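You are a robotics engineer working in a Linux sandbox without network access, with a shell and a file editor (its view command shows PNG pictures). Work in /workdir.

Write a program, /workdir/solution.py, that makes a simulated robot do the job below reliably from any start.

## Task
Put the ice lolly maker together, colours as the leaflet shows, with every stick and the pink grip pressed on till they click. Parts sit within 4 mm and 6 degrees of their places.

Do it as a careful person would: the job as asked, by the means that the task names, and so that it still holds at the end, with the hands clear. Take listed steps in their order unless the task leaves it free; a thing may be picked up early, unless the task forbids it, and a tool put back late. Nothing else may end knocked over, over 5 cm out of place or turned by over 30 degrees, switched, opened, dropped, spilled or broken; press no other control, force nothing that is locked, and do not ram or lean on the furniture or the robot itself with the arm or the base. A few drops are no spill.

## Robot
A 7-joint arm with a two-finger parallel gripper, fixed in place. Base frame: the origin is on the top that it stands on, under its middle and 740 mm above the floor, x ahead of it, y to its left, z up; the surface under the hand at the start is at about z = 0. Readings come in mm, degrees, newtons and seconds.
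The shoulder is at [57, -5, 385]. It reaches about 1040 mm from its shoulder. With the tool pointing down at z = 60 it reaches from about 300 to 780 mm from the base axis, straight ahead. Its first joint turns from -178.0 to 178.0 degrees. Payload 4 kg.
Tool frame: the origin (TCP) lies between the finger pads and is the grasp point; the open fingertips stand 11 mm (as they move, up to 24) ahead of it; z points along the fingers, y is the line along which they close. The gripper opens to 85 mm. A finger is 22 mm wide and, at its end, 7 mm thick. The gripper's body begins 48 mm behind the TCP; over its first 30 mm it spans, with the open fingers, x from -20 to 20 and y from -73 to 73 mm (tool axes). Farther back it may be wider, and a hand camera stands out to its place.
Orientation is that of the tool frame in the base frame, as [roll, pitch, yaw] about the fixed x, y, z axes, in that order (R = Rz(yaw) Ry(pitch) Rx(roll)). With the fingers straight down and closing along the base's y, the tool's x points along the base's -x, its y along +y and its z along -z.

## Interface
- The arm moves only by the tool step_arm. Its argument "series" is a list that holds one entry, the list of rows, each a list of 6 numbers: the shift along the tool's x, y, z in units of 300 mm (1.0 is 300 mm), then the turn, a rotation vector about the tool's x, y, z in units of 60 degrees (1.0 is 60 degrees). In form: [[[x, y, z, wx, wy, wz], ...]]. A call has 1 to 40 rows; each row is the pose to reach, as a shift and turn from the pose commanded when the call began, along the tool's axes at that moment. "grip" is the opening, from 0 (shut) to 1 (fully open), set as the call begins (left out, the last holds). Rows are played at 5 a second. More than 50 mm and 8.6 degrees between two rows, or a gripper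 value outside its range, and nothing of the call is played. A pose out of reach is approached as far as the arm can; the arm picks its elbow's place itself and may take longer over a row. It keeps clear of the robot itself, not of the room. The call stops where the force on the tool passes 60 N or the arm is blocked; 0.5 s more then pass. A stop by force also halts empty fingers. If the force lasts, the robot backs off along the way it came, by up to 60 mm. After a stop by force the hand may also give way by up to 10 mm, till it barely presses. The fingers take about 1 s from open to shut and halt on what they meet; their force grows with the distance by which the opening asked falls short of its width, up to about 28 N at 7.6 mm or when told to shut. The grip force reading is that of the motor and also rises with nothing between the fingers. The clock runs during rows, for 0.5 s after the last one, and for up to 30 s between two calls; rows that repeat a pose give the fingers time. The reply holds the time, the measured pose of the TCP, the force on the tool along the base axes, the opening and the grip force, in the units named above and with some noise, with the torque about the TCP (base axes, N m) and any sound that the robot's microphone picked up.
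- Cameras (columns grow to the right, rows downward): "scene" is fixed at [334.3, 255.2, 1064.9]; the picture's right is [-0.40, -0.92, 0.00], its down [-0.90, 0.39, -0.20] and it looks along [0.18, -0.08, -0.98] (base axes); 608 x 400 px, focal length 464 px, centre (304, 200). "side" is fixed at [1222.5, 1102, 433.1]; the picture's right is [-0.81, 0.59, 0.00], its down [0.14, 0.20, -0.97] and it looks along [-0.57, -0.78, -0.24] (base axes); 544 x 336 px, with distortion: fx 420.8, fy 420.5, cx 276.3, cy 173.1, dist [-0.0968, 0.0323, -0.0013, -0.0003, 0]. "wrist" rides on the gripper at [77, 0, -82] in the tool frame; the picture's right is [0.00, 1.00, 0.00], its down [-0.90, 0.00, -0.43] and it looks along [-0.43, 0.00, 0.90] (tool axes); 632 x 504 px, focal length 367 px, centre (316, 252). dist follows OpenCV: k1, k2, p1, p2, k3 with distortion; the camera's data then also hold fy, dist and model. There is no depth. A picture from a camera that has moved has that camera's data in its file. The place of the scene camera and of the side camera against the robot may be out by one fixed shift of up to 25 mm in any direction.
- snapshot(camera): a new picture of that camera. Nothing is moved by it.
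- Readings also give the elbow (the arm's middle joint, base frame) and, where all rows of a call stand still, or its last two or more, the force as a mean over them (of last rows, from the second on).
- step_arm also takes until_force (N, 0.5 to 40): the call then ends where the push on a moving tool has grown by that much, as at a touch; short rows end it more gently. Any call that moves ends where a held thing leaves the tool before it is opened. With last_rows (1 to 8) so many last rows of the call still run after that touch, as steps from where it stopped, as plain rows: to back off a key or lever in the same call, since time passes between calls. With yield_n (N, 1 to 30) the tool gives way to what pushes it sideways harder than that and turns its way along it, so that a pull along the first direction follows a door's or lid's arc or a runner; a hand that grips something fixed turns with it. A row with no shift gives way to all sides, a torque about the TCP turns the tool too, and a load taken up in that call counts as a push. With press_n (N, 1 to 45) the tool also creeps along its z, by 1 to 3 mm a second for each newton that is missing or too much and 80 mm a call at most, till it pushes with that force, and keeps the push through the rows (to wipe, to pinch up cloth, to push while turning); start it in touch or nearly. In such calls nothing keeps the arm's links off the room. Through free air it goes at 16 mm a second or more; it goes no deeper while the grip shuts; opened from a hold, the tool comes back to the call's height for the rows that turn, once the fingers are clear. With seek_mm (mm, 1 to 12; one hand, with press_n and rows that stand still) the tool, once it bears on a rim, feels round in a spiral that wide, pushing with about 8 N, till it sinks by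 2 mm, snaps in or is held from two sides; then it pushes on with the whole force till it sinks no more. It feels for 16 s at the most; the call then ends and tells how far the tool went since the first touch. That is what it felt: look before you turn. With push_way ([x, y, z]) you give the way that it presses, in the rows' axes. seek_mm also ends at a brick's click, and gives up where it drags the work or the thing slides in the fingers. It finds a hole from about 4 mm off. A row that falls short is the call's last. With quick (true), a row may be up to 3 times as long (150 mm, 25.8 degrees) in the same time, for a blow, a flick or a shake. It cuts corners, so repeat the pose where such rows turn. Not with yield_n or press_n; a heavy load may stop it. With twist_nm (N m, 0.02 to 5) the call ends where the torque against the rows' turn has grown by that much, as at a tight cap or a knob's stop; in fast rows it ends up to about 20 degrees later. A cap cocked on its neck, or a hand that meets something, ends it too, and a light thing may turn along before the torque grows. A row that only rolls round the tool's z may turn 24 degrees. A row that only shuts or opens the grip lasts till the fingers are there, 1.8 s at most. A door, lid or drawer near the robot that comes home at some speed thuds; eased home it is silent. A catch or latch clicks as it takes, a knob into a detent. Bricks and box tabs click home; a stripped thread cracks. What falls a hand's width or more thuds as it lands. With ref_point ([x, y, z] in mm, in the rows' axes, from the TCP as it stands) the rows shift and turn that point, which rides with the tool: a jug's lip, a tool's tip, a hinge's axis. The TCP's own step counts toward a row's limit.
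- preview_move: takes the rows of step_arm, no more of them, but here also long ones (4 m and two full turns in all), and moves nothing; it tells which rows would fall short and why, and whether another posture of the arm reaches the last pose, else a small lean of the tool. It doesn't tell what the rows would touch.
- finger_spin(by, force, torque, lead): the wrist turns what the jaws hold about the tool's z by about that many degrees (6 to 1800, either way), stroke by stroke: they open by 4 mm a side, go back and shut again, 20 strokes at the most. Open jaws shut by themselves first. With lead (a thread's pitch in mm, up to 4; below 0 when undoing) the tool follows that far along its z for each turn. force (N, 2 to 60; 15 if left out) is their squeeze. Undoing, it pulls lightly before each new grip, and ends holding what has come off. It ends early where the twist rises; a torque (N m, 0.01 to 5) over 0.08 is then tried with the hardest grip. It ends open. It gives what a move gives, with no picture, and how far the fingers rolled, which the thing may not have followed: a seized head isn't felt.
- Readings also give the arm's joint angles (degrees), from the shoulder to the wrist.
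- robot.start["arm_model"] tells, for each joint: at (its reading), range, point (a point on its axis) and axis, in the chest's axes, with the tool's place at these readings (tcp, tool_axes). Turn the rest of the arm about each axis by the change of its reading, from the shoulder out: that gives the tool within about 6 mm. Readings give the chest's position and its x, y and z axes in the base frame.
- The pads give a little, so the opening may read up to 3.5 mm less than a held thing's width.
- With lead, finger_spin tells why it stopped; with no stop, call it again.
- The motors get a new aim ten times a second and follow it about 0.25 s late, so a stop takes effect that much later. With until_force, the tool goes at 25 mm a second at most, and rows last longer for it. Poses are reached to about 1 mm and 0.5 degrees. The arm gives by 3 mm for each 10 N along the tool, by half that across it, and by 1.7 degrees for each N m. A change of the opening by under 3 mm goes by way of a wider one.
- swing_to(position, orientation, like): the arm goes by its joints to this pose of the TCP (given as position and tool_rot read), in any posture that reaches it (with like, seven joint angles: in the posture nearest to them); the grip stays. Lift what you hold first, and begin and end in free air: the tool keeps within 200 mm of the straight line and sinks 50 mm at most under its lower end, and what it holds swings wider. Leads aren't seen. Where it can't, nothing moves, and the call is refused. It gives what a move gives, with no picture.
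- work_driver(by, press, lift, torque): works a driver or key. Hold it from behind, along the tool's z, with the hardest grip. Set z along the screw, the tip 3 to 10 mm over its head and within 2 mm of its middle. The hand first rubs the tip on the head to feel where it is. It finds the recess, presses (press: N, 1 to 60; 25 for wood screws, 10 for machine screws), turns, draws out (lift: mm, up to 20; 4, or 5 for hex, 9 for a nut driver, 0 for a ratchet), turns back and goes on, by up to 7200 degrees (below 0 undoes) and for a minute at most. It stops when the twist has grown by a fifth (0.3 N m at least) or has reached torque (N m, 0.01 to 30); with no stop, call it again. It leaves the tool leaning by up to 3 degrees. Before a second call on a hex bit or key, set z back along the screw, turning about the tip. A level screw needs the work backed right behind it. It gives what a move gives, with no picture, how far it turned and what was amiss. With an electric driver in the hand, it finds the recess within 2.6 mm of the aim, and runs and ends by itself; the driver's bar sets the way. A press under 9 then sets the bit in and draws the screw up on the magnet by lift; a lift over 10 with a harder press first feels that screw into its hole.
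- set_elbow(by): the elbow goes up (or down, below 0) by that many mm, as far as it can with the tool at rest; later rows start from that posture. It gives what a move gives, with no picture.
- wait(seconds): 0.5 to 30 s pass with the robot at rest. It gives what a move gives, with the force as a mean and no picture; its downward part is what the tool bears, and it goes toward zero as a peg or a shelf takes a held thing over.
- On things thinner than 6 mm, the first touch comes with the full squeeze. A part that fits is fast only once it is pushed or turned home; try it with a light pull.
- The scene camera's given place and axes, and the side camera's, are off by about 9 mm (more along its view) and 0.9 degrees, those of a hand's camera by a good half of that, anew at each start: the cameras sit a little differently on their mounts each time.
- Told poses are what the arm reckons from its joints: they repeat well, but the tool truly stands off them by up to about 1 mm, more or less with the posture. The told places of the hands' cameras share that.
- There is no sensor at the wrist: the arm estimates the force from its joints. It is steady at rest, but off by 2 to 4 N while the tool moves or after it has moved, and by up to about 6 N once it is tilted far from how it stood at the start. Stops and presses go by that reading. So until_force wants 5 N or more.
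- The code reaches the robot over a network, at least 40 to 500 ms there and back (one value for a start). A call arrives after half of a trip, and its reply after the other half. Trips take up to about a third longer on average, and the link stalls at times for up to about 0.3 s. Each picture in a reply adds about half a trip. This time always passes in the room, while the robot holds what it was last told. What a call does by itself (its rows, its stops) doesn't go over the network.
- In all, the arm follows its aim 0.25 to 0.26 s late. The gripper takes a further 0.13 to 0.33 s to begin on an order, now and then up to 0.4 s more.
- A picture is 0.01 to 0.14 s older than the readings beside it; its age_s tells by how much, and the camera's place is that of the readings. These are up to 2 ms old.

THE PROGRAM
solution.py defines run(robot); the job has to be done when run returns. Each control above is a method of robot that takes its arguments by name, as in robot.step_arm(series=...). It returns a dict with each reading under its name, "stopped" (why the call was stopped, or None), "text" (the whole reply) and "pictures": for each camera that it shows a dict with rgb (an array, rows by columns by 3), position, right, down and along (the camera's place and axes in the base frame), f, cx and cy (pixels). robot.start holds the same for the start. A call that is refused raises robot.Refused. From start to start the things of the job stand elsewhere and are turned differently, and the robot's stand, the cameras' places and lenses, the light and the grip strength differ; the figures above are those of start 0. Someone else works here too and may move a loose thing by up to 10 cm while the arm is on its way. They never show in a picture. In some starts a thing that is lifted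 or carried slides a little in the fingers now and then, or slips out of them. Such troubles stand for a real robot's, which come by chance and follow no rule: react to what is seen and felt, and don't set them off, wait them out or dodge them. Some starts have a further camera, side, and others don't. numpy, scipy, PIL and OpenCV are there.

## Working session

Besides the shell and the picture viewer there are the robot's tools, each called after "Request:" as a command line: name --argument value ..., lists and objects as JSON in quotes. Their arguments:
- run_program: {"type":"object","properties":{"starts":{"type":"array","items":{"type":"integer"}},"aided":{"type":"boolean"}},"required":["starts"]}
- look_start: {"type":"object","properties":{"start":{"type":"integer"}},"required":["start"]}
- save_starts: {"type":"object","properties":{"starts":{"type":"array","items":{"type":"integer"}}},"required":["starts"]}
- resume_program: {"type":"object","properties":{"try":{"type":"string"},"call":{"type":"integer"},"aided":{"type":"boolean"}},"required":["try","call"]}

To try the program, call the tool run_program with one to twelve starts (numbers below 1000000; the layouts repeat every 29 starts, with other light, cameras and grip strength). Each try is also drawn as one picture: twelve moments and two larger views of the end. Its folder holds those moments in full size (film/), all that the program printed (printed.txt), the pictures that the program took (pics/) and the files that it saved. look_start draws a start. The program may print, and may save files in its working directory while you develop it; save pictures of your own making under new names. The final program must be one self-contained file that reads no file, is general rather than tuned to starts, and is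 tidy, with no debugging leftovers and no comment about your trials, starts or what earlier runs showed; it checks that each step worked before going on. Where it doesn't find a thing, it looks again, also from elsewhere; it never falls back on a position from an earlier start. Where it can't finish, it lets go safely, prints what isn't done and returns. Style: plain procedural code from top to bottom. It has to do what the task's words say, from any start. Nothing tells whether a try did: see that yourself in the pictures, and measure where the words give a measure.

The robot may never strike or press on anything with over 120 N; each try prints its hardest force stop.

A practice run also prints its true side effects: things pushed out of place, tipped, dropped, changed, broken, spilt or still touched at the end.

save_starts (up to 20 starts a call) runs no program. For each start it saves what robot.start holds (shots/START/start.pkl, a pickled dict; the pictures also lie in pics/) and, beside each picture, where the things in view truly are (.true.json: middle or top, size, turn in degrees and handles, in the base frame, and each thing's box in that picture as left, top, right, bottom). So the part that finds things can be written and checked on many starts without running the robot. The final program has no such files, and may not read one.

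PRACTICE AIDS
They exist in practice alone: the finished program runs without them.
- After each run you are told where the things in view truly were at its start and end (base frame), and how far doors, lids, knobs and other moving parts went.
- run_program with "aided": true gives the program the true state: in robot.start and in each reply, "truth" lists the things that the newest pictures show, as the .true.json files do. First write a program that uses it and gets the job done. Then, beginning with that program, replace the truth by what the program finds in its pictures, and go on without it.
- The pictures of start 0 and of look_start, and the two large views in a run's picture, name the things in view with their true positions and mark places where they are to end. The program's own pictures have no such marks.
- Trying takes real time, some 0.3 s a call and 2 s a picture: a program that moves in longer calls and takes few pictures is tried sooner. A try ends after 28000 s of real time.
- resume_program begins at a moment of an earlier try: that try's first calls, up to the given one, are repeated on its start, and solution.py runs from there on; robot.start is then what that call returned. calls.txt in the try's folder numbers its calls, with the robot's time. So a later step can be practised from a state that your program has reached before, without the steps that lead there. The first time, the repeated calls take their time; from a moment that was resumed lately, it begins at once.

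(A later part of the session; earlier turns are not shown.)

```bash
cd /workdir && wc -l src/*.py && cat build.sh
```

```text
   331 src/p1_models.py
   291 src/p2_vision.py
   295 src/p3_motion.py
   276 src/p4_look.py
   175 src/p4b_find.py
   339 src/p5_plan.py
   520 src/p6_task.py
  2227 total
#!/bin/sh
cd /workdir; cat src/p1_models.py src/p2_vision.py src/p3_motion.py src/p4_look.py src/p4b_find.py src/p5_plan.py src/p6_task.py > solution.py 2>/dev/null
for f in "$@"; do cat $f >> solution.py; done
```

```bash
cd /workdir && cat src/p6_task.py
```

```text
# ---------------------------------------------------------------- keeping track of the parts

def seen_well(cell, view, name, pose):
    view, blockers = without_twin(view, name), obstacles(cell, [name])
    good, bad = agreement(view, name, pose, blockers)
    sharp, count = sharpness(view, name, pose, blockers)
    return good > max(45, 1.5 * bad) or good > 20 and count > 40 and sharp > 0.65 * count


def refit(cell, name, expected, views, spread, reach=8, starts=(), pivot=None):
    """Fits a part from where it is expected and from other starts; gives the best fit and its merit, at most 1."""
    views, blockers = [without_twin(view, name) for view in views], obstacles(cell, [name])
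    skin = shape_of(name)["skin"]
    usual = sum(sharpness(view, name, expected, blockers)[1] for view in views)
    schedules = [(3, 3, 2, 2)] + [(reach, 0.7 * reach, 0.5 * reach, 4, 3, 2, 2)] * (reach > 3)
    fits = [fit_pose(views, name, start, blockers, reaches, spread, pivot)
            for start in (expected, *starts) for reaches in schedules]
    best = -np.inf, expected, 0
    for pose in [expected] + fits:
        sharp, count = sum(sharpness(view, name, pose, blockers) for view in views)
        moved = np.log1p(np.square(apply(pose, skin) - apply(expected, skin)).sum(1).mean() / 3)
        score = (sharp - 0.35 * count - 4 * moved) / (0.325 * (usual + count) + 5) - 0.02 * moved
        best = max(best, (score, pose, sharp / (count + 5)), key=lambda fit: fit[0])
    return best[1:]


def adopt(cell, name, pose, views):
    """Keeps a part's pose and the newest views that bear it out."""
    cell["poses"][name] = pose
    cell["views"][name] = [view for view in views if seen_well(cell, view, name, pose)][-4:]


def take_stock(cell):
    """Surveys the bench and finds as many of the parts as the views show."""
    views, found = survey(cell), {}
    views += read_leaflet(cell)
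    for view in views:
        view["poses"] = cell["poses"]
    for loose in (False, True):
        for name in PARTS:
            pose = None if name in cell["poses"] else recognise(cell, views, name, loose)
            if pose is not None:
                cell["poses"][name] = found[name] = pose
    for view in views:
        view["poses"] = dict(cell["poses"])
    for name, pose in found.items():
        adopt(cell, name, pose, views)


def forget(cell, name, place=None):
    """Drops a part's pose, and keeps where to begin looking for it."""
    pose = cell["poses"].pop(name, None)
    cell["seated"].discard(name)
    cell["sought"].discard(name)
    cell["last_seen"][name] = spot(pose, shape_of(name)["core"]) if place is None else place


def examine(cell, name, place, views):
    """Looks at a place from several sides and recognises the part there; tells whether that worked."""
    for slant in (0, 35, 50, 50):
        things = [name], place + grid((-20, 20), (-20, 20), (5, 20))
        views = views + [look(cell, place, 230, views, things=things, slant=slant)]
        pose = recognise(cell, views, name)
        if pose is not None:
            place = spot(pose, shape_of(name)["core"])
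            if sum(seen_well(cell, view, name, pose) for view in views) >= 2:
                views = [view for view in views if seen_well(cell, view, name, pose)]
                adopt(cell, name, refit(cell, name, pose, views, (4, 4, 4, 5, 5, 5))[0], views)
                return True
    return False


def places_to_search(cell, name):
    """Where a part was last, where the scene camera sees its colour, and then all over the bench."""
    if name in cell["last_seen"]:
        yield cell["last_seen"][name]
    for row in (-30, 150, -250):
        yield from sightings(cell, [without_twin(scene_view(cell), name)], name, 2 if row == -30 else 1)
        yield from apply(cell["board"], grid((300, 0, -300, 550, -480), [row], [BOARD_TOP]))


def search(cell, name, effort=None):
    """Finds a part whose pose isn't known; with a limit to the places to look at, it may stay unknown."""
    cell["sought"].add(name)
    for place in islice(places_to_search(cell, name), effort):
        try:
            view = look(cell, place, 350)
            pose = recognise(cell, [view], name)
            hints = [spot(pose, shape_of(name)["core"])] if pose is not None else []
            hints += list(sightings(cell, [without_twin(view, name)], name, 1))
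            if hints and examine(cell, name, hints[0], [view]):
                return
        except Trouble:
            continue
    if effort is None:
        raise Defeat(f"the {name} is nowhere to be seen")


def follow(cell, name, view):
    """Refines a part's pose with a new view; tells whether the view leaves it where it was."""
    pose, blockers = cell["poses"][name], obstacles(cell, [name])
    if agreement(without_twin(view, name), name, pose, blockers).sum() < (150 if name == DECK else 35):
        return True
    alone, _ = refit(cell, name, pose, [view], (3, 3, 1, 3, 3, 5), 12)
    distance, angle = apart(alone, pose, shape_of(name)["core"])
    if distance > 4 or angle > 8 or not seen_well(cell, view, name, alone):
        return False
    views = cell["views"][name] + [view]
    both, _ = refit(cell, name, pose, views, (2, 2, 2, 2, 2, 3), 3, [alone])
    if seen_well(cell, view, name, both):
        adopt(cell, name, both, views)
    else:
        adopt(cell, name, alone, [view])
    return True


def off_place(cell, name):
    """How far a part is beside its place, how far above it, and by how much it is turned."""
    pose, place, core = cell["poses"][name], place_of(cell, name), shape_of(name)["core"]
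    offset = spot(pose, core) - spot(place, core)
    return norm(offset[:2]), offset[2], apart(pose, place)[1]


def settle(cell, *names):
    """Notes parts as seated, and sets all the seated ones exactly on what carries them."""
    cell["seated"].update(names)
    cell["poses"][DECK] = nearest_twin(cell["poses"][DECK], cell["poses"][STAND])
    for name in cell["seated"] - {STAND, DECK}:
        cell["poses"][name] = place_of(cell, name)


def showing(cell, views, name):
    """Of the points on top of a part that should be in sight, how many have its colour and how many another."""
    shape, pose, counts = shape_of(name), cell["poses"][name], np.zeros(len(LABELS))
    skin = shape["skin"]
    points = apply(pose, skin if name == DECK else skin[skin[:, 2] >= 0.25 * skin[:, 2].max()] * [0.8, 0.8, 0.95])
    for view in views:
        in_sight = ~hidden(points, view["camera"][:3, 3], obstacles(cell, [name]))
        labels = labels_at(without_twin(view, name), project(view, points[in_sight])[0])
        counts += np.bincount(labels, minlength=len(LABELS))
    counts[[LABEL["hand"], LABEL["twin"], LABEL["other"]]] = 0
    return counts[LABEL[colour_of(name)]], counts.sum() - counts[LABEL[colour_of(name)]]


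def inspect(cell):
    """Looks at the lolly maker from three sides and forgets the parts that aren't seen in their places."""
    middle, views = spot(cell["poses"][STAND], (0, 0, 100)), []
    for _ in range(3):
        views.append(look(cell, middle, 300, views, slant=40))
    for name in reversed(PARTS):
        covered = kind_of(name) == "mould" and colour_of(name) + " stick" in cell["seated"]
        if name in cell["seated"] and not covered:
            own, other = showing(cell, views, name)
            if other > own + 2:
                print(f"The {name} isn't seen in its place.")
                forget(cell, name)
    if cell["popped"]:
        print("A part was heard to come loose: all that click are pressed again.")
        cell["seated"] = {name for name in cell["seated"] if kind_of(name) not in CLICKING}
        cell["popped"] = False


def relocate(cell):
    """Finds the seated deck where it has moved to, and takes the board and all on it to have moved along."""
    before = cell["poses"][DECK]
    forget(cell, DECK)
    search(cell, DECK)
    now = nearest_twin(cell["poses"][DECK], before)
    if abs(now - before)[2, 3] > 3 or tilt(now) > 3:
        raise Defeat("the lolly maker has been knocked out of its place")
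    change = level_pose(now) @ inv(level_pose(before))
    for name, pose in cell["poses"].items():
        if name != DECK and floor_under(cell, pose[:3, 3]) > BOARD_TOP / 2:
            cell["poses"][name] = change @ pose
    cell["board"] = change @ cell["board"]
    settle(cell, DECK)


# ---------------------------------------------------------------- handling

TOUCH_FORCE, PRESS_FORCE = 8, 16


def slide(cell, pose, force, step=12):
    """Moves to a pose until the push grows by the force; gives the distance that is left."""
    if move(cell, pose, step, until_force=force):
        return 0
    return norm(cell["tool"][:3, 3] - pose[:3, 3])


def withdraw(cell):
    """Takes the hand back from where it is by about a finger's length."""
    ways = exits(cell, cell["aim"], cell["joints"], obstacles(cell))
    move(cell, min(ways, key=lambda way: abs(way[2] - 80))[0], step=20)


def check_grip(cell):
    """Raises where the fingers have lost what they held."""
    if cell["held"] and cell["opening"] < 0.8:
        name, held = cell["held"]
        cell["held"] = None
        place = spot(cell["tool"] @ held, shape_of(name)["core"])
        forget(cell, name, np.r_[place[:2], BOARD_TOP])
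        raise Trouble(f"the {name} has slipped out of the fingers")


def measure_hold(cell):
    """Finds how the part sits in the fingers; gives the view.

    A part may slide and swivel between the pads. It can't be cocked while they lie flat on broad faces.
    """
    check_grip(cell)
    (name, held), grasp = cell["held"], cell["grasp"]
    view = snapshot(cell)
    pads, expected = view["tool"] @ frame((0, 0, 14)), view["tool"] @ held
    misfit, starts = abs(cell["opening"] - grasp["width"]), list(view["tool"] @ inv([grasp["firm"], grasp["hand"]]))
    cocking = 0.3
    if misfit > 0.35 or not grasp["seats"]:
        cocking, starts = 3, starts + list(expected @ about("z", (-12, -6, 6, 12)))
    pose, merit = refit(cell, name, expected, [view], (1.2, 0.7, 1.2, cocking, 2.5, cocking), 12, starts, pads)
    for slips, reach in ((grid((-5, 0, 5), (-4, 0, 6, 12, 19, 26), (-32, -16, -7, 0, 7, 16, 32)), 16),
                         (grid((-1.5, 0, 1.5), (-2, 0, 2), (-4, 0, 4)), 3)):
        if merit < 0.75:
            starts = pads @ frame(np.insert(slips[:, :2], 1, 0, axis=1)) @ about("y", slips[:, 2]) @ inv(pads) @ pose
            pose, merit = refit(cell, name, expected, [view], (2.5, 0.7, 2.5, cocking, 4, cocking), reach, starts, pads)
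    cell["hold_known"] = merit > (0.45 if misfit < 3 else 0.7)
    if cell["hold_known"]:
        cell["held"] = name, inv(view["tool"]) @ pose
    view["poses"][name] = view["tool"] @ cell["held"][1]
    return view


def reach_for(cell, name, plan):
    """Brings the hand near a part and makes sure that the part is still there; gives the hand's pose at the part."""
    cell["tried"].append(cell["poses"][name] @ plan["hand"])
    set_fingers(cell, plan["width"] + plan["gap"])
    travel(cell, shifted(cell["poses"][name] @ plan["hand"], plan["way_in"]), plan["joints"])
    if not follow(cell, name, snapshot(cell)):
        forget(cell, name)
        raise Trouble(f"the {name} isn't where it was")
    hand = cell["poses"][name] @ plan["hand"]
    forget(cell, name)
    move(cell, shifted(hand, 0.8 * plan["way_in"]), step=20, rest=0)
    return hand


def push(cell, name, plan):
    """Pushes a part along with the shut fingers."""
    hand = reach_for(cell, name, plan)
    if slide(cell, hand, TOUCH_FORCE, 4) < 3:
        slide(cell, shifted(hand, plan["way"]), TOUCH_FORCE, 4)
        cell["last_seen"][name] += (cell["tool"] - hand)[:3, 3]
        move(cell, shifted(cell["tool"], -5 * unit(plan["way"])), rest=0)
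    withdraw(cell)


def pick(cell, name, plan):
    """Takes a part as planned and lifts it clear."""
    hand = reach_for(cell, name, plan)
    if slide(cell, shifted(hand, 0.15 * plan["way_in"]), TOUCH_FORCE) > 0 or slide(cell, hand, TOUCH_FORCE, 2) > 2:
        move(cell, shifted(hand, plan["way_in"]), step=20)
        raise Trouble(f"the fingers met something on their way to the {name}")
    set_fingers(cell, 0)
    if not max(0.8, plan["width"] - 9) < cell["opening"] < plan["width"] + 5:
        set_fingers(cell, plan["width"] + plan["gap"])
        move(cell, shifted(hand, plan["way_in"]), step=20)
        raise Trouble(f"the fingers didn't close on the {name} as they should")
    cell.update(held=(name, inv(plan["firm"])), grasp=plan, refusals=0, hold_known=False, pressed=False)
    for offset in plan["way_out"][[3, 6]]:
        if slide(cell, shifted(hand, offset), 20, 20) > 5:
            pause(cell)
            check_grip(cell)
            move(cell, hand, step=10, until_force=TOUCH_FORCE)
            set_fingers(cell, plan["width"] + plan["gap"])
            cell["held"] = None
            move(cell, shifted(hand, plan["way_in"]), step=20)
            raise Trouble(f"the {name} doesn't come free")
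    measure_hold(cell)


def held_grasp(cell):
    """A table with the grasp that the hand has now."""
    hands = inv(cell["held"][1])[None]
    return dict(hand=hands, firm=hands, width=np.array([cell["opening"]]), cost=np.zeros(1))


def bring_above(cell, plan):
    """Carries the part to above its goal and measures the hold there; gives the view if the hold is still the same."""
    name, held = cell["held"]
    cell["tried"].append(plan["goal"] @ inv(held))
    travel(cell, shifted(plan["goal"] @ inv(held), ENTRY[kind_of(name)] * UP), plan["joints"])
    cell["tried"].pop()
    view = measure_hold(cell)
    distance, angle = apart(cell["held"][1], held, shape_of(name)["core"])
    return view if distance < 3 and angle < 4 else None


def let_go(cell):
    """Opens the fingers, takes the hand back and looks where the part has come to rest."""
    name, held = cell["held"]
    pose = cell["tool"] @ held
    move(cell, cell["tool"], rest=0)
    set_fingers(cell, cell["opening"] + RELEASE_GAP)
    cell["held"], cell["poses"][name] = None, pose
    withdraw(cell)
    view = snapshot(cell)
    starts = [nearest_twin(slot, pose) for slot in slots(cell, name) if apart(slot, pose)[0] < 40]
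    fitted, _ = refit(cell, name, pose, [view], (3, 3, 2, 4, 4, 4), 14, starts)
    view["poses"][name] = fitted if seen_well(cell, view, name, fitted) else pose
    adopt(cell, name, view["poses"][name], [view])


def press_down(cell, hand):
    """Pushes the hand down past this pose until it bears, and feels round for the way in if nothing has clicked."""
    if not cell["clicked"]:
        slide(cell, shifted(hand, -12 * UP), PRESS_FORCE, 1)
    check_grip(cell)
    if not cell["clicked"]:
        down = -cell["aim"][2, :3]
        reply = cell["robot"].step_arm(series=[[[0] * 6] * 3], press_n=PRESS_FORCE + 4, seek_mm=6,
                                       push_way=down.tolist())
        note(cell, reply, None)


def insert(cell, plan):
    """Lowers the held part into its place, and presses it home if it is to click."""
    name, kind = cell["held"][0], kind_of(cell["held"][0])
    view = bring_above(cell, plan)
    if view is None or not cell["hold_known"]:
        return
    if name != DECK:
        if not follow(cell, DECK, view):
            return relocate(cell)
        settle(cell)
    hand = nearest_twin(place_of(cell, name), plan["goal"]) @ inv(cell["held"][1])
    above = shifted(hand, ENTRY[kind] * UP)
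    move(cell, above, step=20)
    cell["clicked"] = False
    left = slide(cell, shifted(hand, 8 * UP), PRESS_FORCE if kind == "stick" else TOUCH_FORCE, 3)
    check_grip(cell)
    if left > max(ENTRY[kind] - 35, 3) and not cell["clicked"]:
        move(cell, above, step=20)
        cell["refusals"] += 1
        raise Trouble(f"the {name} doesn't go in")
    if kind in CLICKING:
        press_down(cell, hand)
    elif not left:
        slide(cell, shifted(hand, UP), TOUCH_FORCE, 2)
    check_grip(cell)
    let_go(cell)
    if kind in CLICKING and cell["clicked"]:
        settle(cell, name)


def press_home(cell, name):
    """Presses with the shut fingers on top of a part that stands in its place but hasn't clicked."""
    place, top = place_of(cell, name), np.vstack(shape_of(name)["solids"])[:, 2].max()
    hands = place @ hand_pose((0, 0, top + fingertip(0)), np.arange(0, 360, 90))
    balls, ways = hand_balls(0), np.outer((60, 0), UP)
    room = clearance(apply(hands, balls[:, :3]), balls[:, 3], obstacles(cell, [name]))
    paths = shifted(np.repeat(hands[:, None], 2, 1), ways)
    cost, joints = arm_cost(cell, paths, np.where(room > 2, -room / 20, np.inf))
    if not np.isfinite(cost).any():
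        raise Trouble(f"there is no way to press on the {name}")
    hand = hands[cost.argmin()]
    set_fingers(cell, 0)
    travel(cell, shifted(hand, ways[0]), joints[cost.argmin(), 0])
    cell["clicked"] = False
    if not slide(cell, shifted(hand, 3 * UP), PRESS_FORCE, 3):
        slide(cell, shifted(hand, -12 * UP), PRESS_FORCE, 1)
    home = cell["clicked"] or abs(cell["tool"][2, 3] - hand[2, 3]) < 1.5
    move(cell, shifted(hand, ways[0]), step=20)
    if not home:
        raise Trouble(f"the {name} doesn't click")
    settle(cell, name)


def set_down(cell, plan):
    """Puts the held part on a stage."""
    if bring_above(cell, plan) is not None:
        hand = plan["goal"] @ inv(cell["held"][1])
        move(cell, shifted(hand, ENTRY[kind_of(cell["held"][0])] * UP), step=20)
        if not slide(cell, shifted(hand, 8 * UP), TOUCH_FORCE):
            slide(cell, shifted(hand, -1.5 * UP), TOUCH_FORCE - 2, 1.5)
        check_grip(cell)
        let_go(cell)


def stage_options(cell, name):
    """Lists of stages for the held part: the planned ones, those that lead on to its place, any, and as it hangs."""
    if "stages" in cell["grasp"] and cell["hold_known"]:
        yield cell["grasp"]["stages"]
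    if carrier_of(name) in cell["seated"] and cell["hold_known"]:
        yield good_stages(cell, name, fit_for_seat(cell, name, 2), 2)
    yield [(0, pose) for group in stages(cell, name, cell["hold_known"]) for pose in group]
    balls = hand_and_load(cell)
    yield [(0, hand_pose(place + (balls[:, 2] + balls[:, 3]).max() * UP, heading) @ cell["held"][1])
           for place in free_places(cell, name) for heading in range(0, 360, 60)]


def deliver(cell, due):
    """Puts the held part in its place if it is due and the grasp allows that, or else on a stage."""
    name, grasp = cell["held"][0], held_grasp(cell)
    if name == due and cell["hold_known"] and "stages" not in cell["grasp"] and cell["refusals"] < 2:
        plan = best_of(putting(cell, name, shifted(place_of(cell, name), UP), grasp, 0.5))
        if plan:
            return insert(cell, plan)
    for options in filter(None, stage_options(cell, name)):
        for lift in (0, 4, 12):
            plan = best_of(staging(cell, name, grasp, [(cost, shifted(pose, lift * UP)) for cost, pose in options], 1))
            if plan:
                return set_down(cell, plan)
    raise Trouble(f"there is no place to put the {name} down")


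def plan_pick(cell, name):
    """The part to take next on the way to putting this one in its place, and how to take it; or None."""
    for margin in (2, 0.5):
        onward = fit_for_seat(cell, name, margin)
        direct = best_of(taking(cell, name, cell["poses"][name], onward, margin))
        if direct and direct["cost"] < 9:
            return name, direct
        staged = plan_staging(cell, name, good_stages(cell, name, onward, margin), margin)
        if direct and (not staged or direct["cost"] < staged["cost"] + 6):
            return name, direct
        if staged:
            return name, staged
    return plan_clearing(cell, name)


# ---------------------------------------------------------------- the job

def next_action(cell, name):
    """Does what brings a part nearer to being seated, going by what has been seen and felt."""
    check_grip(cell)
    if cell["held"]:
        return deliver(cell, name)
    if name not in cell["poses"]:
        return search(cell, name)
    for other in PARTS:
        if other not in cell["poses"] and other not in cell["sought"]:
            return search(cell, other, 5)
    beside, above, angle = off_place(cell, name)
    if kind_of(name) in CLICKING and beside < 5 and above < 30 and angle < 12 and not cell["pressed"]:
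        cell["pressed"] = True
        return press_home(cell, name)
    views = cell["views"][name]
    if len(views) < (2 if tilt(cell["poses"][name]) > 8 else 1):
        forget(cell, name)
        return examine(cell, name, cell["last_seen"][name], views)
    if kind_of(name) not in CLICKING and beside < 3 and abs(above) < 3 and angle < 5:
        return settle(cell, name)
    taken = plan_pick(cell, name)
    if taken:
        return pick(cell, *taken)
    pushed = plan_push(cell, name)
    if pushed:
        return push(cell, name, pushed)
    forget(cell, name)
    raise Trouble(f"there is no way to get at the {name}")


def install(cell, name):
    """Does one step of the leaflet."""
    setbacks = 0
    cell.update(tried=[], pressed=False)
    for _ in range(40):
        if name in cell["seated"]:
            return
        try:
            next_action(cell, name)
        except Trouble as trouble:
            print(f"{name}: {trouble}")
            setbacks += 1
            if setbacks > 12:
                break
            pause(cell)
    raise Defeat(f"the {name} won't go in its place")


def give_up(cell):
    """Puts down what the hand holds and takes the hand clear."""
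    for _ in range(3):
        try:
            check_grip(cell)
            if cell["held"]:
                deliver(cell, None)
        except Trouble:
            pause(cell)
    if cell["held"]:
        slide(cell, shifted(cell["aim"], (BOARD_TOP - cell["aim"][2, 3]) * UP), TOUCH_FORCE)
        let_go(cell)
    withdraw(cell)


def assemble(cell):
    """Does the steps that are still to do, in their order, until a look at the whole shows all parts in place."""
    for _ in range(3 * len(PARTS)):
        to_do = [name for name in in_order(cell["plan"]) if name not in cell["seated"]]
        if to_do:
            install(cell, to_do[0])
        if len(to_do) <= 1 or cell["popped"]:
            inspect(cell)
            if cell["seated"].issuperset(PARTS):
                return
    raise Defeat("parts keep coming out of their places")


def run(robot):
    cell = new_cell(robot)
    try:
        take_stock(cell)
        assemble(cell)
        print("The lolly maker is put together.")
    except (Trouble, Defeat) as reason:
        print(f"Stopped: {reason}.")
        give_up(cell)
        print("Not in place:", ", ".join(name for name in PARTS if name not in cell["seated"]) or "not known")
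```

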